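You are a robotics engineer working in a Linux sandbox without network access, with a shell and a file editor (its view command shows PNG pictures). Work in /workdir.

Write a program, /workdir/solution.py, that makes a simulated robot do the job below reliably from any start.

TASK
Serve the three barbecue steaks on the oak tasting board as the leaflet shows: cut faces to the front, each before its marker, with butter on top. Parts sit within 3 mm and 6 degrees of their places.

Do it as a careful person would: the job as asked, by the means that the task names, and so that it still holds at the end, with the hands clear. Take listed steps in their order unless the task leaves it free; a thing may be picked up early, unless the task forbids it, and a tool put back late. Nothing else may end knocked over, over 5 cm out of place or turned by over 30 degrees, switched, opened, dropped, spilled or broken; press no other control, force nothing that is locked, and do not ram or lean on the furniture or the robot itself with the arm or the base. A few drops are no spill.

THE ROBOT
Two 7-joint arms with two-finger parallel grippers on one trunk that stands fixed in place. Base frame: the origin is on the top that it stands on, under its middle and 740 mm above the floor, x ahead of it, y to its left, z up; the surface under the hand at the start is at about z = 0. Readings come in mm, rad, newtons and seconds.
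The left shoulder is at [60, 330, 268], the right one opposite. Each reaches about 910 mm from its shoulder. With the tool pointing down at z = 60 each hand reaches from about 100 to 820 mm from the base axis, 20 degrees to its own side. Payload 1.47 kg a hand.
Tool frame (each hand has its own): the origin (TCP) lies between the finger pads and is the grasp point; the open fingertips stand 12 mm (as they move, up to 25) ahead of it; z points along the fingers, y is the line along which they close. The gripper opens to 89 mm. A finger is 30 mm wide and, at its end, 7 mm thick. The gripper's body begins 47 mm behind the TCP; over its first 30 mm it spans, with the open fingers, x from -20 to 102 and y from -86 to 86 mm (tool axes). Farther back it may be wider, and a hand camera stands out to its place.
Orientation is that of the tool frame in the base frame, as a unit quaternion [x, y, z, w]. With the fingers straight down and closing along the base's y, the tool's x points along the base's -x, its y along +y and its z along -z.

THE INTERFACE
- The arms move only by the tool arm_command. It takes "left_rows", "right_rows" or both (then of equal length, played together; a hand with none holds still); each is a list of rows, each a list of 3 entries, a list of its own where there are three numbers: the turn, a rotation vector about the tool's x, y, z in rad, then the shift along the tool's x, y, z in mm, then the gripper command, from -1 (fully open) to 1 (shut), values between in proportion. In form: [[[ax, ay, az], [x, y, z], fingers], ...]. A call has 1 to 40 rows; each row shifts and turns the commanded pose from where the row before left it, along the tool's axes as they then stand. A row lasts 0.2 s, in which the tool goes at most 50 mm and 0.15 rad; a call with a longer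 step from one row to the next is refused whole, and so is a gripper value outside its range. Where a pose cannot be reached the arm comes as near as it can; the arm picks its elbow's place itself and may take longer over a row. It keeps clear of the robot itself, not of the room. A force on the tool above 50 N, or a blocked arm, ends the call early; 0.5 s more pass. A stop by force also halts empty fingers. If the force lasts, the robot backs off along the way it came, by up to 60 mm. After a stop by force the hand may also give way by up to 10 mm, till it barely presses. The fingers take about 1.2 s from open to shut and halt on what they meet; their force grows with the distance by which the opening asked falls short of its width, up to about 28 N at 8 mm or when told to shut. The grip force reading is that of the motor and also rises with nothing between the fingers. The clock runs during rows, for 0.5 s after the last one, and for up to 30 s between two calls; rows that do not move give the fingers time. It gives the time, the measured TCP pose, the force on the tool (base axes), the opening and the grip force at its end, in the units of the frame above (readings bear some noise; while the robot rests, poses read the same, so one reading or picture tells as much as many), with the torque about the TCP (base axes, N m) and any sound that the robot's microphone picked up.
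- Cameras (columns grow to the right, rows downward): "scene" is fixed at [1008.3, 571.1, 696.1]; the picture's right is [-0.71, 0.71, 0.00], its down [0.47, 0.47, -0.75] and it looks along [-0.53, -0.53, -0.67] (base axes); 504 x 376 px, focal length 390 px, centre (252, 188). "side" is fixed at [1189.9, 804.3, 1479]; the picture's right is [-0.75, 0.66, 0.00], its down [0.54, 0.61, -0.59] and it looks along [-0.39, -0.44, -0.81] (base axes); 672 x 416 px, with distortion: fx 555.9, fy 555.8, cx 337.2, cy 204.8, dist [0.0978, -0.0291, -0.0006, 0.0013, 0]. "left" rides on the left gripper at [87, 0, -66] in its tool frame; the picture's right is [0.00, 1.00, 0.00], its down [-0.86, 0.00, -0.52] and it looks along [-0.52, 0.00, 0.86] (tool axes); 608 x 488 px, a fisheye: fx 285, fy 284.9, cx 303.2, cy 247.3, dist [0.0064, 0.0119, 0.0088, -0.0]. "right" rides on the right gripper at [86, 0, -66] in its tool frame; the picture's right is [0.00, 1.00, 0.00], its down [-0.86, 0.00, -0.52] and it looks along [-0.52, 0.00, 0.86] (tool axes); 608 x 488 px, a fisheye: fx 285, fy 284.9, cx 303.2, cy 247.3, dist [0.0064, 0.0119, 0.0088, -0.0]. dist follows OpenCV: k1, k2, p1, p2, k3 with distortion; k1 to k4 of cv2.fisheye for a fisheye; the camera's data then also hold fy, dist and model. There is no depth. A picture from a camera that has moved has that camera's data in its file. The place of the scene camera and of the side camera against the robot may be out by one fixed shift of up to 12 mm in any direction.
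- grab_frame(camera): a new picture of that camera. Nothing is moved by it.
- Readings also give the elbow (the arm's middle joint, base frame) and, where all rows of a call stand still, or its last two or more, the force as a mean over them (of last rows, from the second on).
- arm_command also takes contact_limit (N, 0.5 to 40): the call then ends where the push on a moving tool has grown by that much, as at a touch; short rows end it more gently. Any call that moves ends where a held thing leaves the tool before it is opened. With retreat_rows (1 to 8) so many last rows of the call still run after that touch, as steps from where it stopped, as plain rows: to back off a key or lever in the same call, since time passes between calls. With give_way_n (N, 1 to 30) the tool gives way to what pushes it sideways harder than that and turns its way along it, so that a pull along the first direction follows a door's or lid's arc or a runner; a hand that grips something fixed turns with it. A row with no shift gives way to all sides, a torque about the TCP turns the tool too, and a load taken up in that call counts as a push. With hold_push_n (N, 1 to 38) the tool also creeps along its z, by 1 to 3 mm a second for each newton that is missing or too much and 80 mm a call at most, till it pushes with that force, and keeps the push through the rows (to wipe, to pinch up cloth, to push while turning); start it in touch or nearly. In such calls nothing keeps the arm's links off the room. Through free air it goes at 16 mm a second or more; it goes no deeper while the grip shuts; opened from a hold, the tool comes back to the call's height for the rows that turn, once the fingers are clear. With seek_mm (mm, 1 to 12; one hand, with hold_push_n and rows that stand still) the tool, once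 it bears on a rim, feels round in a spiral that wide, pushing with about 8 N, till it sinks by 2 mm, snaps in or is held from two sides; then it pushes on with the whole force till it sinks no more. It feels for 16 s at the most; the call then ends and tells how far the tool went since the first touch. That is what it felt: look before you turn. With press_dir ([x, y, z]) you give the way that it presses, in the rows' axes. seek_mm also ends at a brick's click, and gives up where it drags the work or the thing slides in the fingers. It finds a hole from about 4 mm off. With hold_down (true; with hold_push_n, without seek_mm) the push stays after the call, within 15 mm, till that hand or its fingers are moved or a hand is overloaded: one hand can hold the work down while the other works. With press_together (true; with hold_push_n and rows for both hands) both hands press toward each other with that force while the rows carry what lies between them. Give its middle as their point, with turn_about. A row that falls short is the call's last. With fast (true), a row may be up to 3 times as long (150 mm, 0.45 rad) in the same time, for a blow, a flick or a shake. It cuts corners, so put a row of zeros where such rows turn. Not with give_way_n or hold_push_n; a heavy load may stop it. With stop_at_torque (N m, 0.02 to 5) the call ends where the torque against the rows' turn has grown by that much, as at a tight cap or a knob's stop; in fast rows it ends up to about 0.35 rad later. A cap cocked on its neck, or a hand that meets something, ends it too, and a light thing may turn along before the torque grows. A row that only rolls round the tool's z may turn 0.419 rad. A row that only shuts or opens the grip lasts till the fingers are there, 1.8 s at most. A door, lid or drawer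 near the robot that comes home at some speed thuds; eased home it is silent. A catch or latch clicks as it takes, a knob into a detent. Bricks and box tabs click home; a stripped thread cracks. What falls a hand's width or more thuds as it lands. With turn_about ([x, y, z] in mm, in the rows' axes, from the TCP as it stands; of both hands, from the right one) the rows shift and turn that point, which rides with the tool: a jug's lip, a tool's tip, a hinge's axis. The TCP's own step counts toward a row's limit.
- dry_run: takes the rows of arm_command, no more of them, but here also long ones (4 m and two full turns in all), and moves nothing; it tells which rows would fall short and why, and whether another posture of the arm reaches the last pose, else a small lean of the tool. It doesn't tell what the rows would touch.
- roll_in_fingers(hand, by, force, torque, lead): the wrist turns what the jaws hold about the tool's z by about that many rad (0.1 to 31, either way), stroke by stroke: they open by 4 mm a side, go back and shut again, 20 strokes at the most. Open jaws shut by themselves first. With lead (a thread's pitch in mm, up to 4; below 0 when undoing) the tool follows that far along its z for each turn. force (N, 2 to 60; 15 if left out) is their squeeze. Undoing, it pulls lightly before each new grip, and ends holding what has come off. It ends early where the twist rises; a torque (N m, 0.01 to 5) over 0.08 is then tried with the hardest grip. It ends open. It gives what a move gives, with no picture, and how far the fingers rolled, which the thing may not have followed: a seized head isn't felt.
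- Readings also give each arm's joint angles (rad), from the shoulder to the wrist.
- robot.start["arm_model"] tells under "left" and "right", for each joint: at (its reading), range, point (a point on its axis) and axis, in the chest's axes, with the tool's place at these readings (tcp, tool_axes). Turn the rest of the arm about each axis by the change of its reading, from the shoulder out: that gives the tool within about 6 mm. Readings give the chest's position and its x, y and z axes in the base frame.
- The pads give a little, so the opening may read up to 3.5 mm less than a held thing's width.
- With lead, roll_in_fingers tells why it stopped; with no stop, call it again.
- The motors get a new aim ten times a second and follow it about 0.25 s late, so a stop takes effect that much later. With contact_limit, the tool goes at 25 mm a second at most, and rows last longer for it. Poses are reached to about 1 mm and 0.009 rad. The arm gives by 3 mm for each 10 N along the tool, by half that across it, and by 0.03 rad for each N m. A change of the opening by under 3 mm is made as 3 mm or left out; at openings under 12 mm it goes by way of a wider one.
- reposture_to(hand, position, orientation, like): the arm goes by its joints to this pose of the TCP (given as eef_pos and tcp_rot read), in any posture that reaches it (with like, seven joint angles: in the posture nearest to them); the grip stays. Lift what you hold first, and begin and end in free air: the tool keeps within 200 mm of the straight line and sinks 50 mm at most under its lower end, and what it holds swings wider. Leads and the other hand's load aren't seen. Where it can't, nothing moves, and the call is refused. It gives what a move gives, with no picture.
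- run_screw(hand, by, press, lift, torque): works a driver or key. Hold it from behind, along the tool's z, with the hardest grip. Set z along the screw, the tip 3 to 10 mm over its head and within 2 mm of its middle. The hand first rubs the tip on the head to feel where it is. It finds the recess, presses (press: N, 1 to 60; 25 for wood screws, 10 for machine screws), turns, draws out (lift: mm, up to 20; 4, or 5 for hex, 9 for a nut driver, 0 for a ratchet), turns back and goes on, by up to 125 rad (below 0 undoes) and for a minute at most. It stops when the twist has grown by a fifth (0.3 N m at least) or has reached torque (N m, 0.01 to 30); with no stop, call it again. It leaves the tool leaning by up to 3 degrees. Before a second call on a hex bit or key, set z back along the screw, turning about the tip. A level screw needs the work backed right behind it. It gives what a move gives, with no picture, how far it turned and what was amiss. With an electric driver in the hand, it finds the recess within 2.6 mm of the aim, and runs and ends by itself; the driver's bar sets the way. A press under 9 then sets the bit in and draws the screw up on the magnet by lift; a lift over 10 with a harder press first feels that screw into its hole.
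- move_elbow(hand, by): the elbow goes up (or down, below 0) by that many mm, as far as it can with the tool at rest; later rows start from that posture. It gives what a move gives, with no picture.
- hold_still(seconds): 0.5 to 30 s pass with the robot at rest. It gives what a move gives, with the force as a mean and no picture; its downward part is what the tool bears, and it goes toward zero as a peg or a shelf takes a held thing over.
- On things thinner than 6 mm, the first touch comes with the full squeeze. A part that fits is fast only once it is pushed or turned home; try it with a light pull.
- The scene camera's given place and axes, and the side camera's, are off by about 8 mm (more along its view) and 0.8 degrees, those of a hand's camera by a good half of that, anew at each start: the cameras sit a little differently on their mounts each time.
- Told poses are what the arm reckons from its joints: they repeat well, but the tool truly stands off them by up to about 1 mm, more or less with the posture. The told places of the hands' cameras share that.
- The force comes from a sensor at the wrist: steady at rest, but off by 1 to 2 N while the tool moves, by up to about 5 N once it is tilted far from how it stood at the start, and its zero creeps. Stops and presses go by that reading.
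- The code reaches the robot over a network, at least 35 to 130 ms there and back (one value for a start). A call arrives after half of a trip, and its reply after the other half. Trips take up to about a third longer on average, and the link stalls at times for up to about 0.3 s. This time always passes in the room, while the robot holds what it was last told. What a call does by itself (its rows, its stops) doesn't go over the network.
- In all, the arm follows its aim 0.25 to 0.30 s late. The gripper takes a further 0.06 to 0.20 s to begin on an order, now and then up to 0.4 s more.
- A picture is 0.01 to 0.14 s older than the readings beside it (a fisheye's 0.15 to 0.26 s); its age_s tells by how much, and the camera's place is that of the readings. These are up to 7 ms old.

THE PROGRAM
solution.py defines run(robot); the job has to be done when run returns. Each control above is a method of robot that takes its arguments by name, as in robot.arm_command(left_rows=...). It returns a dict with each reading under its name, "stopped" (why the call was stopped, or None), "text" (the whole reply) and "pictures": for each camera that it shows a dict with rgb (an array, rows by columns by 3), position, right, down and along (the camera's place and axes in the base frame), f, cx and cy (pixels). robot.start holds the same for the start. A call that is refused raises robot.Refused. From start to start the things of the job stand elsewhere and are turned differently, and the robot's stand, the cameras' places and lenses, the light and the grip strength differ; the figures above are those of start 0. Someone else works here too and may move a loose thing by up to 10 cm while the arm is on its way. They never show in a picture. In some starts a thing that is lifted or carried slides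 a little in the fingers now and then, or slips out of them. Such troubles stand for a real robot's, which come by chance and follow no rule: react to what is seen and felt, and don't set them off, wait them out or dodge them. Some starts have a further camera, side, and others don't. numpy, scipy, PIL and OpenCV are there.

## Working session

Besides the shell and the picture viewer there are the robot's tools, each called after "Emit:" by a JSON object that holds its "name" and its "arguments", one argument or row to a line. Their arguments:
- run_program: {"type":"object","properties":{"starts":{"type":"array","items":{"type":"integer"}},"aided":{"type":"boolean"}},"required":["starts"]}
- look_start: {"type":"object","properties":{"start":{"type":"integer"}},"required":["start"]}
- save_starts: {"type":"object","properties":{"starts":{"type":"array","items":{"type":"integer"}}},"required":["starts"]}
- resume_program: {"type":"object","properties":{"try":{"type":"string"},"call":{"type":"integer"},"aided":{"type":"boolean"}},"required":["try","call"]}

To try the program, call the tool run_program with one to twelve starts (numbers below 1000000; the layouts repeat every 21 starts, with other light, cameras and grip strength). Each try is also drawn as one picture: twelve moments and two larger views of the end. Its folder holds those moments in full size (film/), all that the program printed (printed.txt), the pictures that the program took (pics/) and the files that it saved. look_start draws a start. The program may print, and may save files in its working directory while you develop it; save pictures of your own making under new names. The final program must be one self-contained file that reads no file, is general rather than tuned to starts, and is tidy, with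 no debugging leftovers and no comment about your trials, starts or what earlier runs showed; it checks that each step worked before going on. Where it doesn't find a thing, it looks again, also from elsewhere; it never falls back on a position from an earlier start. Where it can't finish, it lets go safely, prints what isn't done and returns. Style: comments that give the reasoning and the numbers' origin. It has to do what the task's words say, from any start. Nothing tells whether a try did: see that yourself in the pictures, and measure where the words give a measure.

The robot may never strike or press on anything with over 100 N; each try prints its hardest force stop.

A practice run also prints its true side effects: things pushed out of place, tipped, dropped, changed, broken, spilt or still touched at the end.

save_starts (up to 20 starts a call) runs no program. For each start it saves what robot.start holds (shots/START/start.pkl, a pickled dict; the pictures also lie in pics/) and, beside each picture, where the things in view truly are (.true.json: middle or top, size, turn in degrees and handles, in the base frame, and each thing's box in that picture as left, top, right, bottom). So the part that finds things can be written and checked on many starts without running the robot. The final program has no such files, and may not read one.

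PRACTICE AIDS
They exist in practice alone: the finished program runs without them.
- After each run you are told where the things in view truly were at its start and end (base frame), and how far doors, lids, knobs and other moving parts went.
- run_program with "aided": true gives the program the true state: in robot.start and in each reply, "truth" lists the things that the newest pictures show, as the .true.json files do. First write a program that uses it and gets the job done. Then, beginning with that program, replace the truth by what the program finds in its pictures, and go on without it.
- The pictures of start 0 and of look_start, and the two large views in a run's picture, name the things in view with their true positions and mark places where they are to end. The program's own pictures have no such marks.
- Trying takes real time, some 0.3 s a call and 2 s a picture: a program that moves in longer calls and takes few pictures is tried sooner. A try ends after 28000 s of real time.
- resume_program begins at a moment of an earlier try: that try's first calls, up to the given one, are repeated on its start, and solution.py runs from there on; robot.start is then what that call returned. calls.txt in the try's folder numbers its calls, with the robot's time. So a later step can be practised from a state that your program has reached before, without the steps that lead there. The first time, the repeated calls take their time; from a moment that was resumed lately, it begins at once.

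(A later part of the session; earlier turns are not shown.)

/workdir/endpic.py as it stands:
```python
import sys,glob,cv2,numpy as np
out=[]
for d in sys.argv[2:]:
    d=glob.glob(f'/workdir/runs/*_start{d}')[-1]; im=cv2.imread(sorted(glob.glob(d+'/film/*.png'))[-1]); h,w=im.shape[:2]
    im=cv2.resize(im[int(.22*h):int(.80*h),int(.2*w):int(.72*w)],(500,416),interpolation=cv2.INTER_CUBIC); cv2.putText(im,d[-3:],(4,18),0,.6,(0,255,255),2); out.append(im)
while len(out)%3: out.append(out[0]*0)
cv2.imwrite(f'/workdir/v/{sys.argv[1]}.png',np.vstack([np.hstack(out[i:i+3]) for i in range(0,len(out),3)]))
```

View /workdir/runs/040_start370/film.png

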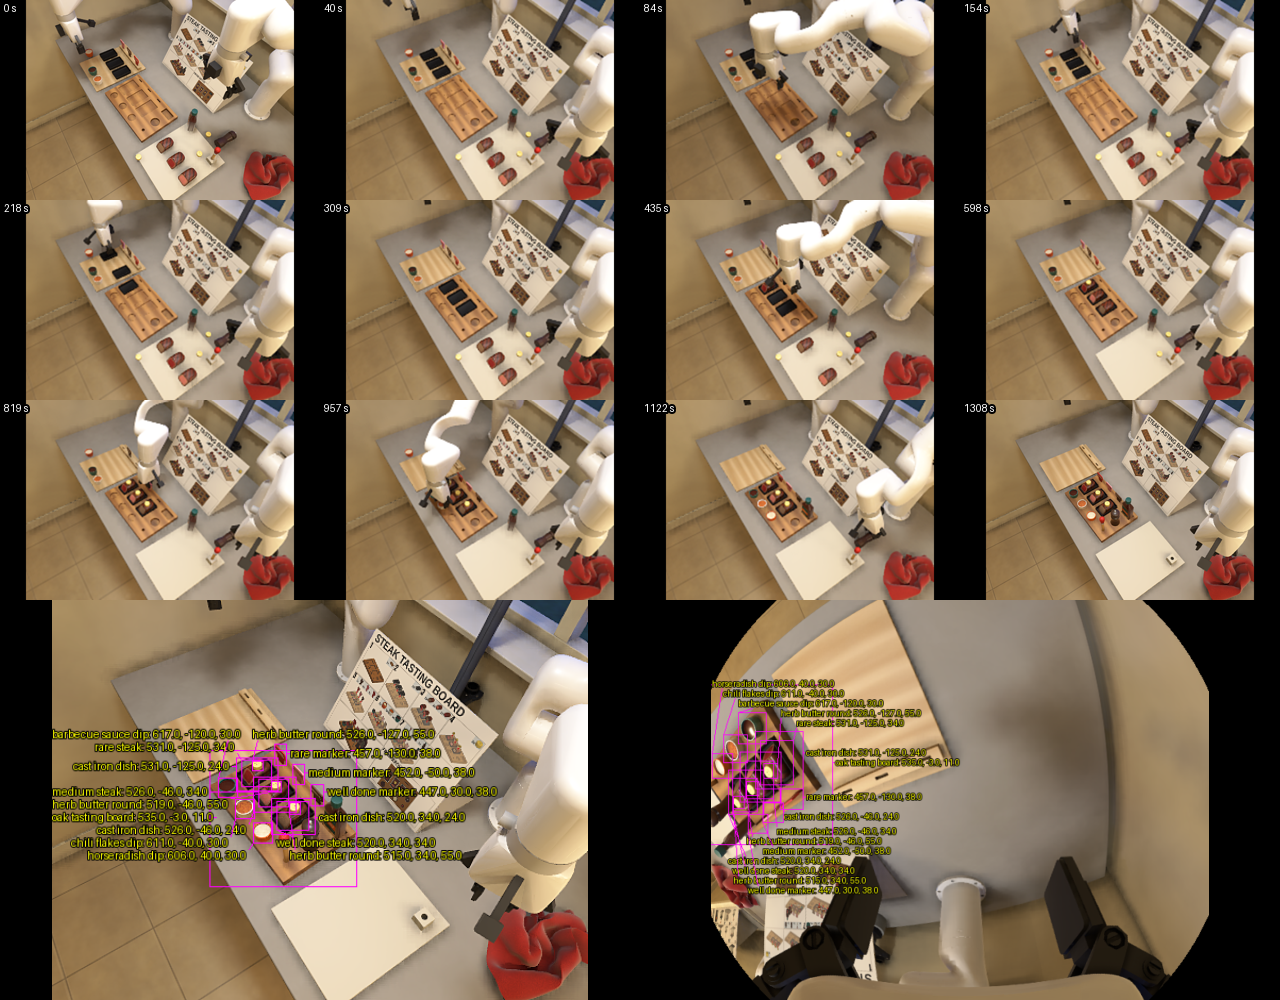

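Emit:
{"name": "run_program", "arguments": {
  "starts": [381,382,383,384,385,386,387,388,389,390]
}}

```text
start 381: the program ran to its end; ended at 1226 s after 808 calls; force stops 0; side effects: none; picture: runs/041_start381/film.png
truly, at the start (base frame, mm): oak tasting board middle [532.0, -5.0, 11.0], turned 97.0 degrees; cast iron dish middle [572.0, -407.0, 18.0], turned 76.0 degrees; rare steak middle [562.0, 321.0, 24.0], turned 92.0 degrees; herb butter round middle [673.0, 220.0, 16.0], turned 119.0 degrees; rare marker middle [415.0, -240.0, 43.0], turned 90.0 degrees; barbecue sauce dip middle [625.0, -320.0, 25.0], turned 90.0 degrees; cast iron dish middle [512.0, -320.0, 18.0], turned 90.0 degrees; medium steak middle [559.0, 400.0, 24.0], turned 92.0 degrees; herb butter round middle [677.0, 357.0, 16.0], turned 31.0 degrees; medium marker middle [415.0, -400.0, 43.0], turned 90.0 degrees; chili flakes dip middle [600.0, -248.0, 25.0], turned 105.0 degrees; cast iron dish middle [512.0, -240.0, 18.0], turned 90.0 degrees; well done steak middle [565.0, 241.0, 24.0], turned 92.0 degrees; herb butter round middle [354.0, 332.0, 7.0], turned -44.0 degrees; well done marker middle [415.0, -320.0, 43.0], turned 90.0 degrees; horseradish dip middle [675.0, -475.0, 16.0], turned 70.0 degrees
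truly, at the end (base frame, mm): oak tasting board middle [532.0, -5.0, 11.0], turned 97.0 degrees; cast iron dish middle [515.0, 31.0, 24.0], turned 97.0 degrees; rare steak middle [536.0, -128.0, 34.0], turned 97.0 degrees; herb butter round middle [521.0, -49.0, 55.0], turned 72.0 degrees; rare marker middle [461.0, -138.0, 38.0], turned 97.0 degrees; barbecue sauce dip middle [620.0, -117.0, 30.0], turned 110.0 degrees; cast iron dish middle [535.0, -128.0, 24.0], turned 97.0 degrees; medium steak middle [525.0, -49.0, 34.0], turned 97.0 degrees; herb butter round middle [511.0, 29.0, 55.0], turned 35.0 degrees; medium marker middle [452.0, -58.0, 38.0], turned -83.0 degrees; chili flakes dip middle [610.0, -38.0, 30.0], turned 122.0 degrees; cast iron dish middle [525.0, -49.0, 24.0], turned 97.0 degrees; well done steak middle [515.0, 30.0, 34.0], turned 97.0 degrees; herb butter round middle [530.0, -130.0, 55.0], turned -83.0 degrees; well done marker middle [441.0, 22.0, 38.0], turned 97.0 degrees; horseradish dip middle [600.0, 41.0, 30.0], turned 159.0 degrees
the dish is not where it was
All parts are in their places.

start 382: the program ran to its end; ended at 1294 s after 785 calls; force stops 0; side effects: none; picture: runs/041_start382/film.png
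truly, at the start (base frame, mm): oak tasting board middle [476.0, -13.0, 11.0], turned 94.0 degrees; cast iron dish middle [508.0, -420.0, 18.0], turned 171.0 degrees; rare steak middle [550.0, 320.0, 24.0], turned 90.0 degrees; herb butter round middle [671.0, 232.0, 16.0], turned -19.0 degrees; rare marker middle [415.0, -240.0, 43.0], turned 90.0 degrees; barbecue sauce dip middle [625.0, -320.0, 25.0], turned 90.0 degrees; cast iron dish middle [512.0, -320.0, 18.0], turned 90.0 degrees; medium steak middle [550.0, 400.0, 24.0], turned 90.0 degrees; herb butter round middle [638.0, 356.0, 16.0], turned -14.0 degrees; medium marker middle [415.0, -400.0, 43.0], turned 90.0 degrees; chili flakes dip middle [625.0, -240.0, 25.0], turned 90.0 degrees; cast iron dish middle [512.0, -240.0, 18.0], turned 90.0 degrees; well done steak middle [550.0, 240.0, 24.0], turned 90.0 degrees; herb butter round middle [465.0, 393.0, 16.0], turned -82.0 degrees; well done marker middle [415.0, -320.0, 43.0], turned 90.0 degrees; horseradish dip middle [668.0, -477.0, 16.0], turned 126.0 degrees
truly, at the end (base frame, mm): oak tasting board middle [476.0, -13.0, 11.0], turned 94.0 degrees; cast iron dish middle [462.0, 24.0, 24.0], turned -87.0 degrees; rare steak middle [472.0, -137.0, 34.0], turned 94.0 degrees; herb butter round middle [461.0, -57.0, 55.0], turned -70.0 degrees; rare marker middle [398.0, -141.0, 38.0], turned 93.0 degrees; barbecue sauce dip middle [558.0, -131.0, 30.0], turned 118.0 degrees; cast iron dish middle [472.0, -136.0, 24.0], turned 93.0 degrees; medium steak middle [467.0, -56.0, 34.0], turned 94.0 degrees; herb butter round middle [467.0, -137.0, 55.0], turned -71.0 degrees; medium marker middle [393.0, -60.0, 38.0], turned -87.0 degrees;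 chili flakes dip middle [552.0, -51.0, 30.0], turned 107.0 degrees; cast iron dish middle [467.0, -56.0, 24.0], turned 93.0 degrees; well done steak middle [462.0, 24.0, 34.0], turned 94.0 degrees; herb butter round middle [457.0, 23.0, 55.0], turned -116.0 degrees; well done marker middle [388.0, 19.0, 38.0], turned 93.0 degrees; horseradish dip middle [547.0, 30.0, 30.0], turned -171.0 degrees
the butter slipped out of the fingers
All parts are in their places.

start 383: the program ran to its end; ended at 1238 s after 766 calls; force stops 0; side effects: none; picture: runs/041_start383/film.png
truly, at the start (base frame, mm): oak tasting board middle [536.0, -89.0, 11.0], turned 91.0 degrees; cast iron dish middle [559.0, -546.0, 17.0], turned -16.0 degrees; rare steak middle [550.0, 220.0, 24.0], turned 90.0 degrees; herb butter round middle [664.0, 142.0, 16.0], turned 107.0 degrees; rare marker middle [423.0, -341.0, 43.0], turned 91.0 degrees; barbecue sauce dip middle [615.0, -409.0, 25.0], turned 61.0 degrees; cast iron dish middle [521.0, -420.0, 18.0], turned 91.0 degrees; medium steak middle [550.0, 300.0, 24.0], turned 90.0 degrees; herb butter round middle [660.0, 293.0, 16.0], turned 159.0 degrees; medium marker middle [425.0, -501.0, 43.0], turned 91.0 degrees; chili flakes dip middle [633.0, -338.0, 25.0], turned 91.0 degrees; cast iron dish middle [520.0, -340.0, 18.0], turned 91.0 degrees; well done steak middle [550.0, 140.0, 24.0], turned 90.0 degrees; herb butter round middle [686.0, 206.0, 12.0], turned 10.0 degrees; well done marker middle [424.0, -421.0, 43.0], turned 91.0 degrees; horseradish dip middle [673.0, -512.0, 25.0], turned -35.0 degrees
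truly, at the end (base frame, mm): oak tasting board middle [536.0, -89.0, 11.0], turned 91.0 degrees; cast iron dish middle [524.0, -51.0, 24.0], turned 91.0 degrees; rare steak middle [526.0, -212.0, 34.0], turned 91.0 degrees; herb butter round middle [520.0, -133.0, 55.0], turned 86.0 degrees; rare marker middle [453.0, -214.0, 38.0], turned -89.0 degrees; barbecue sauce dip middle [612.0, -210.0, 30.0], turned 81.0 degrees; cast iron dish middle [525.0, -132.0, 24.0], turned 91.0 degrees; medium steak middle [524.0, -133.0, 34.0], turned 91.0 degrees; herb butter round middle [521.0, -212.0, 55.0], turned 115.0 degrees; medium marker middle [452.0, -133.0, 38.0], turned -89.0 degrees; chili flakes dip middle [611.0, -130.0, 30.0], turned 116.0 degrees; cast iron dish middle [527.0, -212.0, 24.0], turned 91.0 degrees; well done steak middle [523.0, -52.0, 34.0], turned 91.0 degrees; herb butter round middle [518.0, -52.0, 55.0], turned -51.0 degrees; well done marker middle [451.0, -54.0, 38.0], turned -89.0 degrees; horseradish dip middle [610.0, -50.0, 30.0], turned 8.0 degrees
All parts are in their places.

start 384: the program ran to its end; ended at 1893 s after 1081 calls; force stops 0; side effects: none; picture: runs/041_start384/film.png
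truly, at the start (base frame, mm): oak tasting board middle [536.0, -14.0, 11.0], turned 90.0 degrees; cast iron dish middle [499.0, -478.0, 14.0], turned 141.0 degrees; rare steak middle [550.0, 320.0, 24.0], turned 90.0 degrees; herb butter round middle [673.0, 185.0, 12.0], turned 2.0 degrees; rare marker middle [415.0, -240.0, 43.0], turned 90.0 degrees; barbecue sauce dip middle [613.0, -348.0, 25.0], turned 15.0 degrees; cast iron dish middle [512.0, -320.0, 18.0], turned 90.0 degrees; medium steak middle [550.0, 400.0, 24.0], turned 90.0 degrees; herb butter round middle [590.0, 249.0, 16.0], turned -141.0 degrees; medium marker middle [415.0, -400.0, 43.0], turned 90.0 degrees; chili flakes dip middle [625.0, -240.0, 25.0], turned 90.0 degrees; cast iron dish middle [512.0, -240.0, 18.0], turned 90.0 degrees; well done steak middle [523.0, 240.0, 24.0], turned 9.0 degrees; herb butter round middle [635.0, 372.0, 16.0], turned 118.0 degrees; well done marker middle [415.0, -320.0, 43.0], turned 90.0 degrees; horseradish dip middle [658.0, -410.0, 25.0], turned -2.0 degrees
truly, at the end (base frame, mm): oak tasting board middle [536.0, -14.0, 11.0], turned 90.0 degrees; cast iron dish middle [524.0, 24.0, 24.0], turned 90.0 degrees; rare steak middle [525.0, -137.0, 34.0], turned 91.0 degrees; herb butter round middle [518.0, 23.0, 55.0], turned 108.0 degrees; rare marker middle [450.0, -137.0, 38.0], turned 90.0 degrees; barbecue sauce dip middle [611.0, -136.0, 30.0], turned 47.0 degrees; cast iron dish middle [525.0, -136.0, 24.0], turned 90.0 degrees; medium steak middle [524.0, -56.0, 34.0], turned 90.0 degrees; herb butter round middle [520.0, -137.0, 55.0], turned -166.0 degrees; medium marker middle [450.0, -56.0, 38.0], turned -90.0 degrees; chili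 flakes dip middle [609.0, -56.0, 30.0], turned 110.0 degrees; cast iron dish middle [524.0, -57.0, 24.0], turned 90.0 degrees; well done steak middle [523.0, 24.0, 34.0], turned 90.0 degrees; herb butter round middle [520.0, -56.0, 55.0], turned 82.0 degrees; well done marker middle [450.0, 23.0, 38.0], turned 90.0 degrees; horseradish dip middle [609.0, 24.0, 30.0], turned 36.0 degrees
the medium steak slipped out of the fingers
there is no way to move the medium steak
the butter slipped out of the fingers
the bottle slipped out of the fingers
All parts are in their places.

start 385: the program ran to its end; ended at 1232 s after 786 calls; force stops 0; side effects: none; picture: runs/041_start385/film.png
truly, at the start (base frame, mm): oak tasting board middle [505.0, -9.0, 11.0], turned 16.0 degrees; cast iron dish middle [531.0, -420.0, 18.0], turned 1.0 degrees; rare steak middle [575.0, 309.0, 24.0], turned 90.0 degrees; herb butter round middle [646.0, 192.0, 16.0], turned -133.0 degrees; rare marker middle [416.0, -250.0, 43.0], turned 90.0 degrees; barbecue sauce dip middle [605.0, -345.0, 25.0], turned 98.0 degrees; cast iron dish middle [513.0, -330.0, 18.0], turned 90.0 degrees; medium steak middle [588.0, 402.0, 24.0], turned -52.0 degrees; herb butter round middle [683.0, 279.0, 16.0], turned -130.0 degrees; medium marker middle [416.0, -410.0, 43.0], turned 90.0 degrees; chili flakes dip middle [635.0, -275.0, 25.0], turned 13.0 degrees; cast iron dish middle [513.0, -250.0, 18.0], turned 90.0 degrees; well done steak middle [575.0, 229.0, 24.0], turned 90.0 degrees; herb butter round middle [511.0, 401.0, 16.0], turned 28.0 degrees; well done marker middle [416.0, -330.0, 43.0], turned 90.0 degrees; horseradish dip middle [697.0, -395.0,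 21.0], turned -32.0 degrees
truly, at the end (base frame, mm): oak tasting board middle [505.0, -9.0, 11.0], turned 16.0 degrees; cast iron dish middle [461.0, -9.0, 24.0], turned -165.0 degrees; rare steak middle [385.0, -30.0, 34.0], turned 16.0 degrees; herb butter round middle [384.0, -26.0, 55.0], turned 177.0 degrees; rare marker middle [365.0, 40.0, 38.0], turned 15.0 degrees; barbecue sauce dip middle [408.0, -113.0, 30.0], turned 178.0 degrees; cast iron dish middle [539.0, 13.0, 24.0], turned -165.0 degrees; medium steak middle [461.0, -8.0, 34.0], turned 16.0 degrees; herb butter round middle [461.0, -3.0, 55.0], turned -166.0 degrees; medium marker middle [442.0, 62.0, 38.0], turned -165.0 degrees; chili flakes dip middle [485.0, -92.0, 30.0], turned 93.0 degrees; cast iron dish middle [385.0, -30.0, 24.0], turned -165.0 degrees; well done steak middle [539.0, 12.0, 34.0], turned 15.0 degrees; herb butter round middle [538.0, 17.0, 55.0], turned -16.0 degrees; well done marker middle [519.0, 84.0, 38.0], turned -164.0 degrees; horseradish dip middle [562.0, -70.0, 30.0], turned 41.0 degrees
All parts are in their places.

start 386: the program ran to its end; ended at 1369 s after 824 calls; force stops 0; side effects: none; picture: runs/041_start386/film.png
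truly, at the start (base frame, mm): oak tasting board middle [488.0, 0.0, 11.0], turned 92.0 degrees; cast iron dish middle [500.0, -454.0, 16.0], turned -5.0 degrees; rare steak middle [550.0, 320.0, 24.0], turned 90.0 degrees; herb butter round middle [649.0, 192.0, 11.0], turned 7.0 degrees; rare marker middle [415.0, -240.0, 43.0], turned 90.0 degrees; barbecue sauce dip middle [625.0, -320.0, 25.0], turned 90.0 degrees; cast iron dish middle [512.0, -320.0, 18.0], turned 90.0 degrees; medium steak middle [550.0, 400.0, 24.0], turned 90.0 degrees; herb butter round middle [688.0, 332.0, 12.0], turned -49.0 degrees; medium marker middle [415.0, -400.0, 43.0], turned 90.0 degrees; chili flakes dip middle [625.0, -240.0, 25.0], turned 90.0 degrees; cast iron dish middle [512.0, -240.0, 18.0], turned 90.0 degrees; well done steak middle [550.0, 240.0, 24.0], turned 90.0 degrees; herb butter round middle [649.0, 384.0, 16.0], turned -41.0 degrees; well done marker middle [415.0, -320.0, 43.0], turned 90.0 degrees; horseradish dip middle [581.0, -399.0, 25.0], turned -26.0 degrees
truly, at the end (base frame, mm): oak tasting board middle [488.0, 0.0, 11.0], turned 92.0 degrees; cast iron dish middle [475.0, 37.0, 24.0], turned 92.0 degrees; rare steak middle [481.0, -123.0, 34.0], turned 92.0 degrees; herb butter round middle [473.0, -43.0, 55.0], turned 55.0 degrees; rare marker middle [408.0, -125.0, 38.0], turned 92.0 degrees; barbecue sauce dip middle [566.0, -119.0, 30.0], turned 118.0 degrees; cast iron dish middle [480.0, -123.0, 24.0], turned 92.0 degrees; medium steak middle [478.0, -43.0, 34.0], turned 92.0 degrees; herb butter round middle [470.0, 37.0, 55.0], turned -13.0 degrees; medium marker middle [404.0, -45.0, 38.0], turned -88.0 degrees; chili flakes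 dip middle [564.0, -39.0, 30.0], turned 113.0 degrees; cast iron dish middle [477.0, -43.0, 24.0], turned 92.0 degrees; well done steak middle [475.0, 37.0, 34.0], turned 93.0 degrees; herb butter round middle [476.0, -123.0, 55.0], turned -103.0 degrees; well done marker middle [401.0, 35.0, 38.0], turned 92.0 degrees; horseradish dip middle [560.0, 41.0, 30.0], turned 15.0 degrees
the fingers did not close on the butter
All parts are in their places.

start 387: the program ran to its end; ended at 1059 s after 692 calls; force stops 0; side effects: none; picture: runs/041_start387/film.png
truly, at the start (base frame, mm): oak tasting board middle [516.0, 1.0, 11.0], turned 87.0 degrees; cast iron dish middle [497.0, -479.0, 14.0], turned -156.0 degrees; rare steak middle [550.0, 320.0, 24.0], turned 90.0 degrees; herb butter round middle [672.0, 185.0, 7.0], turned -32.0 degrees; rare marker middle [415.0, -240.0, 43.0], turned 90.0 degrees; barbecue sauce dip middle [607.0, -339.0, 25.0], turned -99.0 degrees; cast iron dish middle [512.0, -320.0, 18.0], turned 90.0 degrees; medium steak middle [550.0, 400.0, 24.0], turned 90.0 degrees; herb butter round middle [436.0, 318.0, 16.0], turned 109.0 degrees; medium marker middle [415.0, -400.0, 43.0], turned 90.0 degrees; chili flakes dip middle [601.0, -246.0, 25.0], turned 111.0 degrees; cast iron dish middle [512.0, -240.0, 18.0], turned 90.0 degrees; well done steak middle [550.0, 240.0, 24.0], turned 90.0 degrees; herb butter round middle [468.0, 387.0, 16.0], turned -157.0 degrees; well done marker middle [415.0, -320.0, 43.0], turned 90.0 degrees; horseradish dip middle [692.0, -233.0, 21.0], turned 76.0 degrees
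truly, at the end (base frame, mm): oak tasting board middle [516.0, 1.0, 11.0], turned 87.0 degrees; cast iron dish middle [506.0, 40.0, 24.0], turned -94.0 degrees; rare steak middle [497.0, -120.0, 34.0], turned 87.0 degrees; herb butter round middle [497.0, -40.0, 55.0], turned 12.0 degrees; rare marker middle [423.0, -115.0, 38.0], turned 87.0 degrees; barbecue sauce dip middle [582.0, -125.0, 30.0], turned -73.0 degrees; cast iron dish middle [497.0, -120.0, 24.0], turned 87.0 degrees; medium steak middle [501.0, -40.0, 34.0], turned 87.0 degrees; herb butter round middle [492.0, -119.0, 55.0], turned 84.0 degrees; medium marker middle [428.0, -36.0, 38.0], turned -93.0 degrees; chili flakes dip middle [587.0, -45.0, 30.0], turned 116.0 degrees; cast iron dish middle [501.0, -40.0, 24.0], turned 86.0 degrees; well done steak middle [505.0, 40.0, 34.0], turned 87.0 degrees; herb butter round middle [501.0, 40.0, 55.0], turned -172.0 degrees; well done marker middle [433.0, 44.0, 38.0], turned 87.0 degrees; horseradish dip middle [591.0, 35.0, 30.0], turned 103.0 degrees
All parts are in their places.

start 388: the program ran to its end; ended at 1236 s after 762 calls; force stops 0; side effects: none; picture: runs/041_start388/film.png
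truly, at the start (base frame, mm): oak tasting board middle [543.0, 14.0, 11.0], turned 91.0 degrees; cast iron dish middle [512.0, -400.0, 18.0], turned 90.0 degrees; rare steak middle [550.0, 320.0, 24.0], turned 90.0 degrees; herb butter round middle [471.0, 240.0, 16.0], turned 79.0 degrees; rare marker middle [415.0, -240.0, 43.0], turned 90.0 degrees; barbecue sauce dip middle [625.0, -320.0, 25.0], turned 90.0 degrees; cast iron dish middle [480.0, -325.0, 18.0], turned -84.0 degrees; medium steak middle [550.0, 400.0, 24.0], turned 90.0 degrees; herb butter round middle [452.0, 357.0, 16.0], turned -114.0 degrees; medium marker middle [415.0, -400.0, 43.0], turned 90.0 degrees; chili flakes dip middle [643.0, -386.0, 25.0], turned -88.0 degrees; cast iron dish middle [512.0, -240.0, 18.0], turned 90.0 degrees; well done steak middle [550.0, 240.0, 24.0], turned 90.0 degrees; herb butter round middle [621.0, 368.0, 16.0], turned 38.0 degrees; well done marker middle [415.0, -320.0, 43.0], turned 90.0 degrees; horseradish dip middle [637.0, -479.0, 16.0], turned -2.0 degrees
truly, at the end (base frame, mm): oak tasting board middle [543.0, 14.0, 11.0], turned 91.0 degrees; cast iron dish middle [532.0, -27.0, 24.0], turned 91.0 degrees; rare steak middle [535.0, -108.0, 34.0], turned 91.0 degrees; herb butter round middle [530.0, -109.0, 55.0], turned 57.0 degrees; rare marker middle [459.0, -110.0, 38.0], turned 91.0 degrees; barbecue sauce dip middle [620.0, -105.0, 30.0], turned 133.0 degrees; cast iron dish middle [530.0, 53.0, 24.0], turned -89.0 degrees; medium steak middle [532.0, -28.0, 34.0], turned 92.0 degrees; herb butter round middle [527.0, 51.0, 55.0], turned -83.0 degrees; medium marker middle [457.0, -30.0, 38.0], turned -89.0 degrees; chili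 flakes dip middle [618.0, -26.0, 30.0], turned -55.0 degrees; cast iron dish middle [535.0, -108.0, 24.0], turned 91.0 degrees; well done steak middle [531.0, 52.0, 34.0], turned 92.0 degrees; herb butter round middle [528.0, -29.0, 55.0], turned -5.0 degrees; well done marker middle [456.0, 50.0, 38.0], turned 91.0 degrees; horseradish dip middle [616.0, 54.0, 30.0], turned 32.0 degrees
All parts are in their places.

start 389: the program ran to its end; ended at 1113 s after 723 calls; force stops 0; side effects: none; picture: runs/041_start389/film.png
truly, at the start (base frame, mm): oak tasting board middle [507.0, -6.0, 11.0], turned 85.0 degrees; cast iron dish middle [526.0, -402.0, 18.0], turned 87.0 degrees; rare steak middle [568.0, 313.0, 24.0], turned 96.0 degrees; herb butter round middle [688.0, 240.0, 11.0], turned 45.0 degrees; rare marker middle [436.0, -238.0, 43.0], turned 87.0 degrees; barbecue sauce dip middle [643.0, -328.0, 25.0], turned 87.0 degrees; cast iron dish middle [530.0, -323.0, 18.0], turned 87.0 degrees; medium steak middle [550.0, 400.0, 24.0], turned 90.0 degrees; herb butter round middle [481.0, 281.0, 16.0], turned -27.0 degrees; medium marker middle [429.0, -398.0, 43.0], turned 87.0 degrees; chili flakes dip middle [646.0, -248.0, 25.0], turned 87.0 degrees; cast iron dish middle [517.0, -238.0, 18.0], turned 103.0 degrees; well done steak middle [550.0, 240.0, 24.0], turned 90.0 degrees; herb butter round middle [469.0, 415.0, 16.0], turned 87.0 degrees; well done marker middle [433.0, -318.0, 43.0], turned 87.0 degrees; horseradish dip middle [651.0, -435.0, 25.0], turned 165.0 degrees
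truly, at the end (base frame, mm): oak tasting board middle [507.0, -8.0, 11.0], turned 86.0 degrees; cast iron dish middle [498.0, 31.0, 24.0], turned 85.0 degrees; rare steak middle [486.0, -129.0, 34.0], turned 86.0 degrees; herb butter round middle [488.0, -50.0, 55.0], turned -32.0 degrees; rare marker middle [412.0, -123.0, 38.0], turned 85.0 degrees; barbecue sauce dip middle [572.0, -136.0, 30.0], turned 103.0 degrees; cast iron dish middle [492.0, -49.0, 24.0], turned 85.0 degrees; medium steak middle [492.0, -50.0, 34.0], turned 86.0 degrees; herb butter round middle [481.0, -128.0, 55.0], turned -63.0 degrees; medium marker middle [419.0, -43.0, 38.0], turned -95.0 degrees; chili flakes dip middle [578.0, -56.0, 30.0], turned 115.0 degrees; cast iron dish middle [486.0, -128.0, 24.0], turned 85.0 degrees; well done steak middle [499.0, 30.0, 34.0], turned 86.0 degrees; herb butter round middle [493.0, 30.0, 55.0], turned 31.0 degrees; well done marker middle [425.0, 36.0, 38.0], turned 86.0 degrees; horseradish dip middle [584.0, 24.0, 30.0], turned -146.0 degrees
All parts are in their places.

start 390: the program ran to its end; ended at 1294 s after 820 calls; force stops 0; side effects: none; picture: runs/041_start390/film.png
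truly, at the start (base frame, mm): oak tasting board middle [540.0, -6.0, 11.0], turned 88.0 degrees; cast iron dish middle [492.0, -448.0, 17.0], turned -125.0 degrees; rare steak middle [550.0, 320.0, 24.0], turned 90.0 degrees; herb butter round middle [647.0, 439.0, 16.0], turned -78.0 degrees; rare marker middle [415.0, -240.0, 43.0], turned 90.0 degrees; barbecue sauce dip middle [625.0, -320.0, 25.0], turned 90.0 degrees; cast iron dish middle [512.0, -320.0, 18.0], turned 90.0 degrees; medium steak middle [550.0, 400.0, 24.0], turned 90.0 degrees; herb butter round middle [440.0, 323.0, 16.0], turned 116.0 degrees; medium marker middle [415.0, -400.0, 43.0], turned 90.0 degrees; chili flakes dip middle [597.0, -258.0, 25.0], turned -76.0 degrees; cast iron dish middle [512.0, -240.0, 18.0], turned 90.0 degrees; well done steak middle [550.0, 240.0, 24.0], turned 90.0 degrees; herb butter round middle [690.0, 297.0, 11.0], turned 80.0 degrees; well done marker middle [415.0, -320.0, 43.0], turned 90.0 degrees; horseradish dip middle [600.0, -475.0, 16.0], turned -115.0 degrees
truly, at the end (base frame, mm): oak tasting board middle [540.0, -6.0, 11.0], turned 88.0 degrees; cast iron dish middle [530.0, 33.0, 24.0], turned -92.0 degrees; rare steak middle [524.0, -127.0, 34.0], turned 88.0 degrees; herb butter round middle [519.0, -128.0, 55.0], turned -134.0 degrees; rare marker middle [450.0, -124.0, 38.0], turned 87.0 degrees; barbecue sauce dip middle [609.0, -130.0, 30.0], turned 119.0 degrees; cast iron dish middle [524.0, -127.0, 24.0], turned 87.0 degrees; medium steak middle [527.0, -46.0, 34.0], turned 88.0 degrees; herb butter round middle [522.0, -48.0, 55.0], turned 164.0 degrees; medium marker middle [452.0, -44.0, 38.0], turned -92.0 degrees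; chili flakes dip middle [613.0, -51.0, 30.0], turned -68.0 degrees; cast iron dish middle [526.0, -47.0, 24.0], turned 87.0 degrees; well done steak middle [530.0, 33.0, 34.0], turned 88.0 degrees; herb butter round middle [524.0, 33.0, 55.0], turned 65.0 degrees; well done marker middle [456.0, 36.0, 38.0], turned 87.0 degrees; horseradish dip middle [615.0, 30.0, 30.0], turned -70.0 degrees
All parts are in their places.
```

```bash
cd /workdir && export OMP_NUM_THREADS=1 OPENBLAS_NUM_THREADS=1 && tail -n 2 ends.txt && cat >> ends.txt <<'EOF'
381 532,-5,11,97 | 515,31,24,97 536,-128,34,97 521,-49,55,0 461,-138,38,97 620,-117,30,0 535,-128,24,97 525,-49,34,97 511,29,55,0 452,-58,38,-83 610,-38,30,0 525,-49,24,97 515,30,34,97 530,-130,55,0 441,22,38,97 600,41,30,0
382 476,-13,11,94 | 462,24,24,-87 472,-137,34,94 461,-57,55,0 398,-141,38,93 558,-131,30,0 472,-136,24,93 467,-56,34,94 467,-137,55,0 393,-60,38,-87 552,-51,30,0 467,-56,24,93 462,24,34,94 457,23,55,0 388,19,38,93 547,30,30,0
383 536,-89,11,91 | 524,-51,24,91 526,-212,34,91 520,-133,55,0 453,-214,38,-89 612,-210,30,0 525,-132,24,91 524,-133,34,91 521,-212,55,0 452,-133,38,-89 611,-130,30,0 527,-212,24,91 523,-52,34,91 518,-52,55,0 451,-54,38,-89 610,-50,30,0
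384 536,-14,11,90 | 524,24,24,90 525,-137,34,91 518,23,55,0 450,-137,38,90 611,-136,30,0 525,-136,24,90 524,-56,34,90 520,-137,55,0 450,-56,38,-90 609,-56,30,0 524,-57,24,90 523,24,34,90 520,-56,55,0 450,23,38,90 609,24,30,0
385 505,-9,11,16 | 461,-9,24,-165 385,-30,34,16 384,-26,55,0 365,40,38,15 408,-113,30,0 539,13,24,-165 461,-8,34,16 461,-3,55,0 442,62,38,-165 485,-92,30,0 385,-30,24,-165 539,12,34,15 538,17,55,0 519,84,38,-164 562,-70,30,0
386 488,0,11,92 | 475,37,24,92 481,-123,34,92 473,-43,55,0 408,-125,38,92 566,-119,30,0 480,-123,24,92 478,-43,34,92 470,37,55,0 404,-45,38,-88 564,-39,30,0 477,-43,24,92 475,37,34,93 476,-123,55,0 401,35,38,92 560,41,30,0
387 516,1,11,87 | 506,40,24,-94 497,-120,34,87 497,-40,55,0 423,-115,38,87 582,-125,30,0 497,-120,24,87 501,-40,34,87 492,-119,55,0 428,-36,38,-93 587,-45,30,0 501,-40,24,86 505,40,34,87 501,40,55,0 433,44,38,87 591,35,30,0
388 543,14,11,91 | 532,-27,24,91 535,-108,34,91 530,-109,55,0 459,-110,38,91 620,-105,30,0 530,53,24,-89 532,-28,34,92 527,51,55,0 457,-30,38,-89 618,-26,30,0 535,-108,24,91 531,52,34,92 528,-29,55,0 456,50,38,91 616,54,30,0
389 507,-8,11,86 | 498,31,24,85 486,-129,34,86 488,-50,55,0 412,-123,38,85 572,-136,30,0 492,-49,24,85 492,-50,34,86 481,-128,55,0 419,-43,38,-95 578,-56,30,0 486,-128,24,85 499,30,34,86 493,30,55,0 425,36,38,86 584,24,30,0
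390 540,-6,11,88 | 530,33,24,-92 524,-127,34,88 519,-128,55,0 450,-124,38,87 609,-130,30,0 524,-127,24,87 527,-46,34,88 522,-48,55,0 452,-44,38,-92 613,-51,30,0 526,-47,24,87 530,33,34,88 524,33,55,0 456,36,38,87 615,30,30,0
EOF
python ends.py 370; echo; python tall.py 381 382 383 384 385 386 387 388 389 390; python endpic.py e381 381 382 383 384 385 386; python endpic.py e387 387 388 389 390; cmp solution.py v/solution_040.txt && echo same; for d in runs/040_start* runs/041_start*; do echo "$d: $(grep -v '^All parts' $d/printed.txt | tr '\n' ';')"; done
```

```text
379 511,39,11,-15 | 551,42,24,165 396,82,34,-15 552,45,55,0 415,154,38,-15 374,0,30,0 396,82,24,165 473,62,34,-15 398,87,55,0 492,134,38,165 451,-21,30,0 473,62,24,165 551,41,34,-15 475,66,55,0 570,113,38,-15 529,-42,30,0
380 476,-4,11,92 | 465,-47,24,-87 469,-125,34,92 460,-47,55,0 394,-129,38,92 554,-123,30,0 469,-127,24,92 466,-47,34,92 464,-127,55,0 393,-49,38,-88 551,-43,30,0 462,33,24,93 463,33,34,93 456,33,55,0 389,30,38,92 547,38,30,0
370 dish 0.5/1 steak 0.5/0 butter 1.7/0 marker 1.0/0 dip 0.5/0 | unrefined worst 2.0
371 dish 0.3/0 steak 1.2/0 butter 1.0/0 marker 2.0/0 dip 0.6/0 | unrefined worst 1.7
372 dish 0.7/0 steak 1.1/1 butter 1.8/0 marker 1.4/0 dip 0.9/0 | unrefined worst 2.2
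373 dish 0.7/1 steak 0.9/1 butter 1.3/0 marker 0.7/0 dip 0.5/0 | unrefined worst 1.7
374 dish 0.9/0 steak 1.5/0 butter 1.6/0 marker 1.1/0 dip 0.7/0 | unrefined worst 1.6
375 dish 1.0/0 steak 2.2/1 butter 1.1/0 marker 2.0/0 dip 0.8/0 | unrefined worst 1.8
376 dish 0.2/0 steak 1.0/1 butter 1.6/0 marker 1.8/0 dip 0.8/0 | unrefined worst 1.9
377 dish 0.5/1 steak 1.4/1 butter 1.2/0 marker 2.1/1 dip 1.0/0 | unrefined worst 1.5
378 dish 0.2/0 steak 1.2/0 butter 1.0/0 marker 1.4/0 dip 0.8/0 | unrefined worst 1.9
379 dish 0.7/0 steak 0.5/0 butter 1.2/0 marker 0.7/0 dip 0.8/0 | unrefined worst 1.3
380 dish 0.5/0 steak 1.6/0 butter 0.9/0 marker 1.8/0 dip 1.2/0 | unrefined worst 2.2
381 dish 0.4/0 steak 1.2/0 butter 1.5/0 marker 0.8/0 dip 0.5/0 | unrefined worst 1.8
382 dish 0.4/1 steak 1.2/0 butter 1.0/0 marker 0.8/1 dip 0.8/0 | unrefined worst 1.6
383 dish 0.6/0 steak 1.9/0 butter 1.4/0 marker 1.6/0 dip 0.6/0 | unrefined worst 2.2
384 dish 0.9/0 steak 0.7/0 butter 1.2/0 marker 1.2/0 dip 1.0/0 | unrefined worst 1.4
385 dish 0.7/1 steak 1.0/1 butter 1.2/0 marker 0.9/1 dip 0.4/0 | unrefined worst 1.6
386 dish 0.7/0 steak 0.7/1 butter 0.6/0 marker 1.5/0 dip 0.7/0 | unrefined worst 1.7
387 dish 0.6/1 steak 0.8/0 butter 0.9/0 marker 1.1/0 dip 0.6/0 | unrefined worst 1.5
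388 dish 0.8/0 steak 1.0/0 butter 2.2/0 marker 1.3/0 dip 0.5/0 | unrefined worst 2.0
389 dish 0.7/0 steak 1.1/0 butter 1.7/0 marker 0.8/0 dip 0.7/0 | unrefined worst 1.6
390 dish 0.6/1 steak 1.1/0 butter 1.3/0 marker 0.7/1 dip 0.9/0 | unrefined worst 1.6
dish mean [ 0.02 -0.07] sd [0.35 0.35]
steak mean [-0.13 -0.09] sd [0.59 0.58]
butter mean [-0.33 -0.25] sd [0.66 0.66]
marker mean [ 0.12 -0.06] sd [0.49 0.84]
dip mean [0.   0.11] sd [0.37 0.4 ]

381 4 views: bottle 1.9 mm 2.3 deg (0.52) | mill 1.2 mm 0.6 deg (0.51) | brush 0.8 mm 0.3 deg (0.56)
382 4 views: bottle 1.9 mm 3.9 deg (0.55) | mill 0.9 mm 0.9 deg (0.53) | brush 0.1 mm 0.5 deg (0.60)
383 4 views: bottle 1.9 mm 3.0 deg (0.54) | mill 1.3 mm 1.0 deg (0.52) | brush 0.4 mm 0.3 deg (0.51)
384 4 views: bottle 2.3 mm 3.1 deg (0.54) | mill 1.1 mm 0.8 deg (0.52) | brush 1.2 mm 0.4 deg (0.53)
385 4 views: bottle 0.8 mm 2.2 deg (0.56) | mill 0.5 mm 0.6 deg (0.48) | brush 3.1 mm 2.0 deg (0.50)
386 4 views: bottle 1.2 mm 1.4 deg (0.53) | mill 0.8 mm 1.2 deg (0.51) | brush 0.6 mm 0.5 deg (0.54)
387 4 views: bottle 0.4 mm 2.7 deg (0.40) | mill 0.3 mm 0.7 deg (0.39) | brush 1.4 mm 0.2 deg (0.47)
388 4 views: bottle 0.8 mm 3.7 deg (0.46) | mill 0.5 mm 1.5 deg (0.45) | brush 0.5 mm 0.4 deg (0.50)
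389 4 views: bottle 1.2 mm 1.6 deg (0.57) | mill 0.9 mm 0.8 deg (0.51) | brush 0.2 mm 0.3 deg (0.53)
390 4 views: bottle 1.9 mm 1.5 deg (0.54) | mill 1.4 mm 1.0 deg (0.51) | brush 1.0 mm 0.1 deg (0.49)
same
runs/040_start370: the rare steak is not where it was;
runs/040_start371: 
runs/040_start372: the rare steak slipped out of the fingers;there is no way to move the rare steak;the chili dip slipped out of the fingers;
runs/040_start373: 
runs/040_start374: 
runs/040_start375: the dish is not where it was;
runs/040_start376: 
runs/040_start377: 
runs/040_start378: 
runs/040_start379: the medium steak is not where it was;
runs/040_start380: the butter slipped out of the fingers;
runs/041_start381: the dish is not where it was;
runs/041_start382: the butter slipped out of the fingers;
runs/041_start383: 
runs/041_start384: the medium steak slipped out of the fingers;there is no way to move the medium steak;the butter slipped out of the fingers;the bottle slipped out of the fingers;
runs/041_start385: 
runs/041_start386: the fingers did not close on the butter;
runs/041_start387: 
runs/041_start388: 
runs/041_start389: 
runs/041_start390: 
```

View /workdir/v/e381.png

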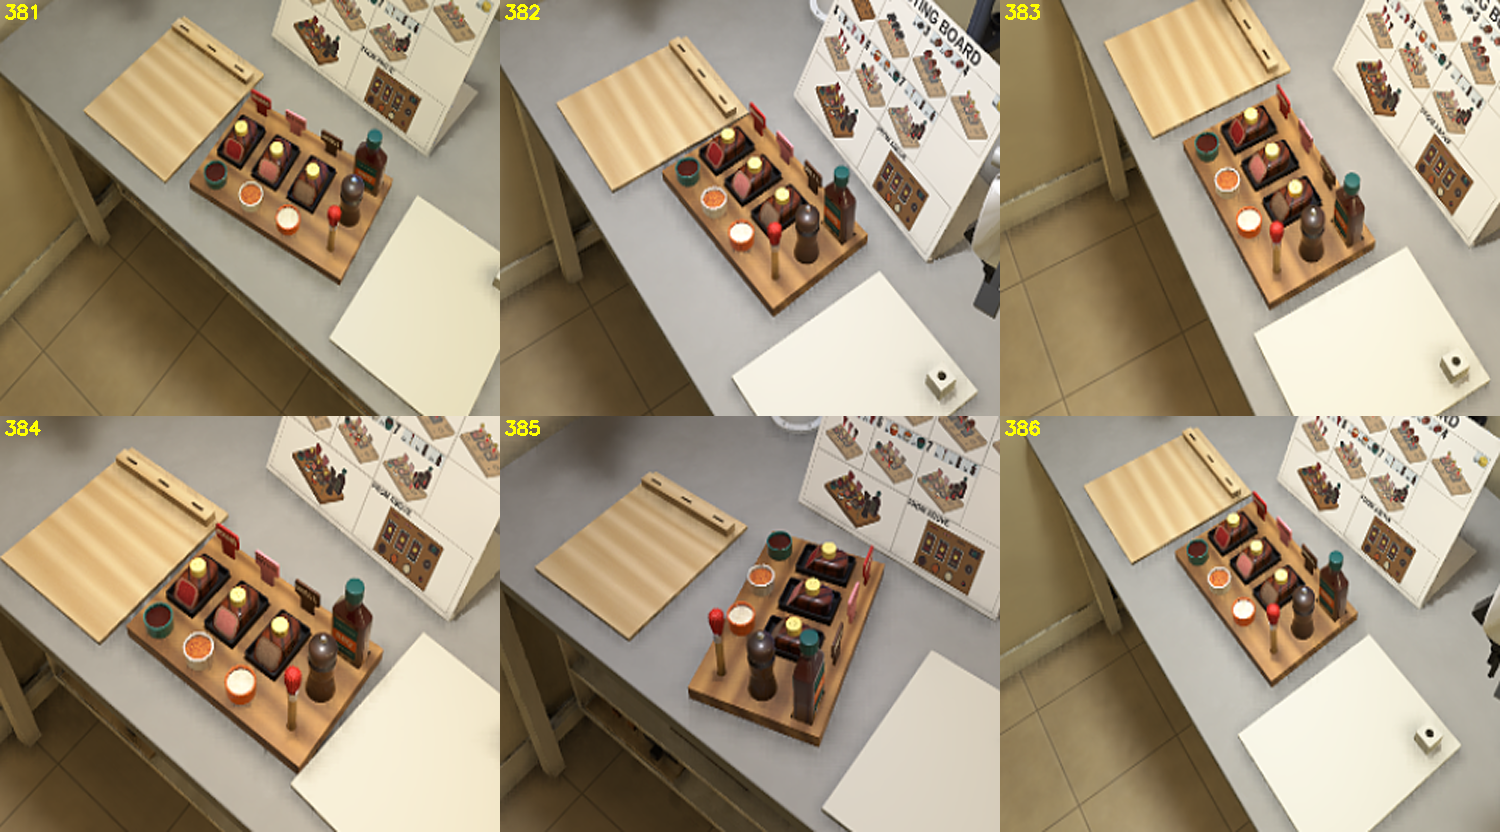

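View /workdir/v/e387.png

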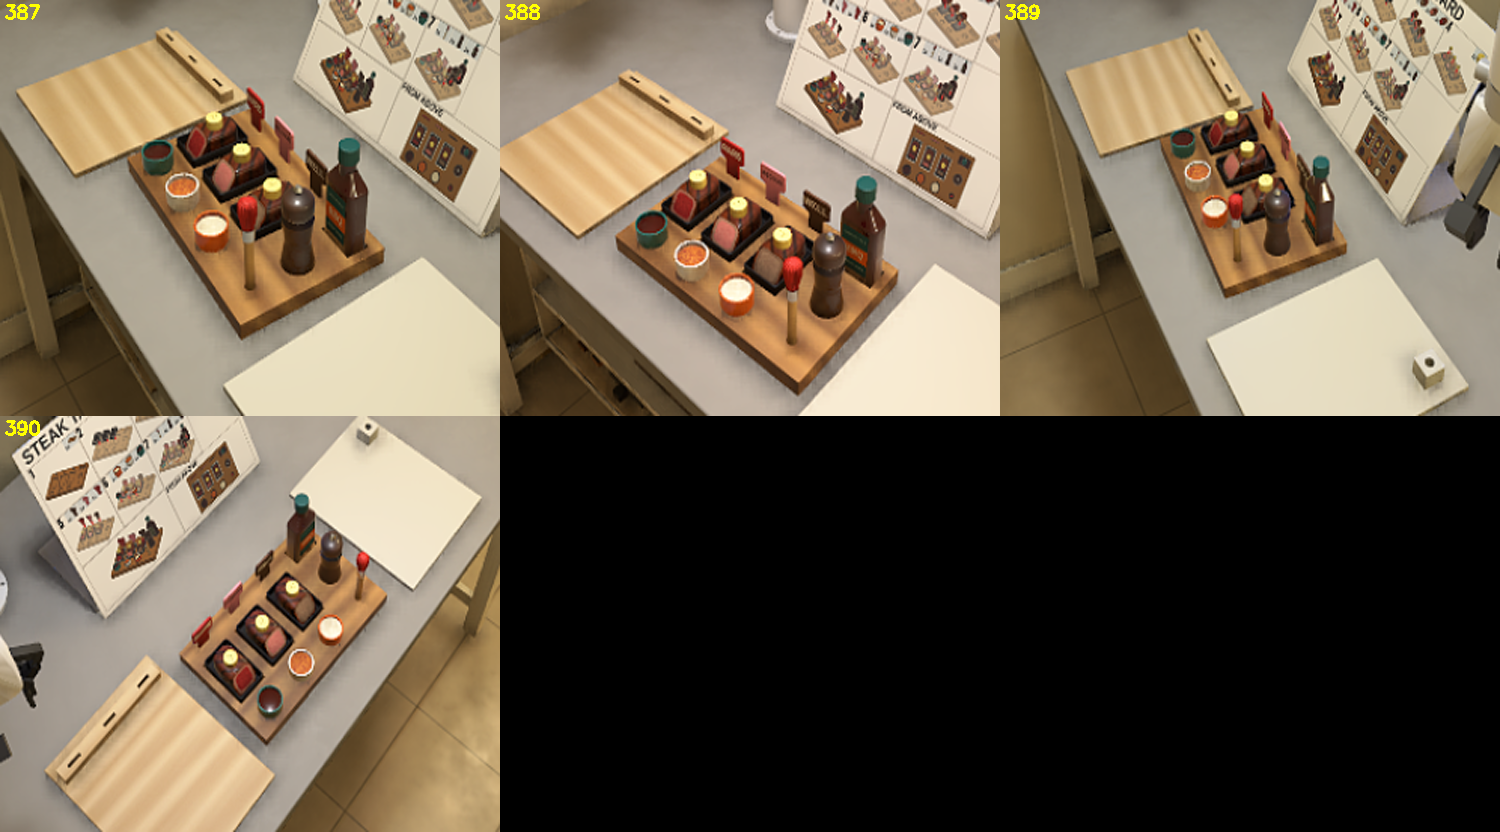

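```bash
cd /workdir && cat tall.py && cat ends.py && ls runs/041_start385/pics | tail -n 24 && grep -n -i "brush" solution.py
```

```text
"""free fits of bottle, mill and brush in the last four pictures of a run, in the board's frame"""
from rd import *
import json,types
from PIL import Image
ends={l.split()[0]:eval(l.split()[1]) for l in open('/workdir/ends.txt')}
for s in sys.argv[1:]:
    d=sorted(glob.glob(f'/workdir/runs/*_start{s}'))[-1]; fs=sorted(glob.glob(d+'/pics/*.json'),key=lambda f:int(f.split('/')[-1].split('_')[0]))[-4:]; b=ends[s]
    B=Thing('board',BOARD,shift(b[0],b[1],0)@about(Z,b[3])); P=[Thing(p.kind.name,p.kind,B.pose@p.pose) for p in leaflet_places()]; T=[slab('table',oblong(1400,1400,0),-30,0),B]+P; V=[]
    for f in fs:
        j=json.load(open(f)); j['rgb']=np.array(Image.open(f[:-4]+'png').convert('RGB')); e=shift(*j['position']); e[:3,:3]=Rotation.from_matrix(np.array([j['right'],j['down'],j['along']]).T).as_matrix()
        a=types.SimpleNamespace(pose=e@inv(MOUNT),load=None,opening=89,mount=MOUNT); v=View(j,a); v.balance(T)
        for _ in range(3):
            best=(0,None)
            for x,y in itertools.product((0,-8,8),repeat=2) if _==0 else [(0,0)]:
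                g=Thing('board',BOARD,shift(x,y)@B.pose); sh=fit(g,[v],[t for t in T if t is not B],(8,8,6,1,1,1),(12,9,6,4,3,2,2) if _==0 else (3,2,2)); best=max(best,(sh,g.pose),key=lambda q:q[0])
            v.tool=B.pose@inv(best[1])@v.tool; v.hand.pose=v.tool
        if best[0]>.5: V.append(v)
    o=[]
    for t in P[15:]:
        g=Thing(t.name,t.shape,t.pose); sh=fit(g,V,[x for x in T if x is not t],(5,5,5,8,8,8),(6,4,3,2,2)); o.append(f'{t.name} {t.shape.off(g.pose,t.pose)[0]:.1f} mm {t.shape.off(g.pose,t.pose)[1]:.1f} deg ({sh:.2f})')
    print(s,len(V),'views:',' | '.join(o),flush=True)
"""errors of the told true end positions; the board's rounded pose is refined, within its rounding, on the pocketed parts"""
import numpy as np,sys,itertools
K=['dish','steak','butter','marker','dip']; Yl=dict(dish=12,steak=12,butter=17,marker=86,dip=-74); Zl=dict(dish=24,steak=34,butter=55,marker=38,dip=30); C=[-122,-42,38]; ALL={k:[] for k in K}
for l in open('/workdir/ends.txt'):
    w=l.split()
    if sys.argv[1:] and not int(sys.argv[1])<=int(w[0]): continue
    b=np.array(eval(w[1]),float); P=np.array([eval(x) for x in w[3:]],float)
    def errs(b):
        a=np.radians(b[3]); L=(P[:,:2]-b[:2])@np.array([[np.cos(a),-np.sin(a)],[np.sin(a),np.cos(a)]]); E=[]; used=set()
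        for i,p in enumerate(L):
            k=K[i%5]; c=min(range(3),key=lambda j:abs(C[j]-p[0])) if k in('dish','butter') else i//5; used.add((k,c))
            f={'dish':180,'marker':180,'steak':360}.get(k); E.append([p[0]-C[c],p[1]-Yl[k],P[i,2]-Zl[k],abs((P[i,3]-b[3]+f/2)%f-f/2) if f else 0])
        assert len(used)==15; return np.array(E)
    g=np.linspace(-.5,.5,7); best=min((b+[x,y,0,t] for x in g for y in g for t in g),key=lambda b:(errs(b)[[0,4,5,9,10,14],:2]**2).sum()); E=errs(best); E0=errs(b)
    for i,e in enumerate(E): ALL[K[i%5]].append(e[:2])
    print(w[0],' '.join(f"{k} {np.linalg.norm(E[j::5,:3],axis=1).max():.1f}/{E[j::5,3].max():.0f}" for j,k in enumerate(K)),f'| unrefined worst {np.linalg.norm(E0[:,:3],axis=1).max():.1f}')
for k in K: print(k,'mean',np.mean(ALL[k],0).round(2),'sd',np.std(ALL[k],0).round(2))
781_left.json
781_left.png
784_left.json
784_left.png
797_left.json
797_left.png
811_left.json
811_left.png
814_left.json
814_left.png
822_right.json
822_right.png
825_right.json
825_right.png
828_right.json
828_right.png
831_right.json
831_right.png
834_right.json
834_right.png
837_right.json
837_right.png
840_right.json
840_right.png
299:def brush():
940:BRUSH = Kind("brush", brush(), [(X, 87.5)], ROUND)
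942:FAMILIES = [[BOARD], [LEAFLET], TRAYS[:1], TRAYS[1:], [DISH], STEAKS, [BUTTER], [BOTTLE], [MILL], [BRUSH], DIPS,
944:LARGE, TALL = [BOARD, LEAFLET, *TRAYS], [BOTTLE, MILL, BRUSH]
1249:         BRUSH: [Grip(X, 22, 118, (22, 14, 6)), Grip(X, 12, 62, (5, 3), cost=1)],
1370:    kind, stands = thing.shape, thing.shape not in (*MARKERS, BRUSH)
1751:    tools = [Place(BOTTLE, 124, 72, 8), Place(MILL, 124, 0, 8), Place(BRUSH, 124, -68, 0)]
```

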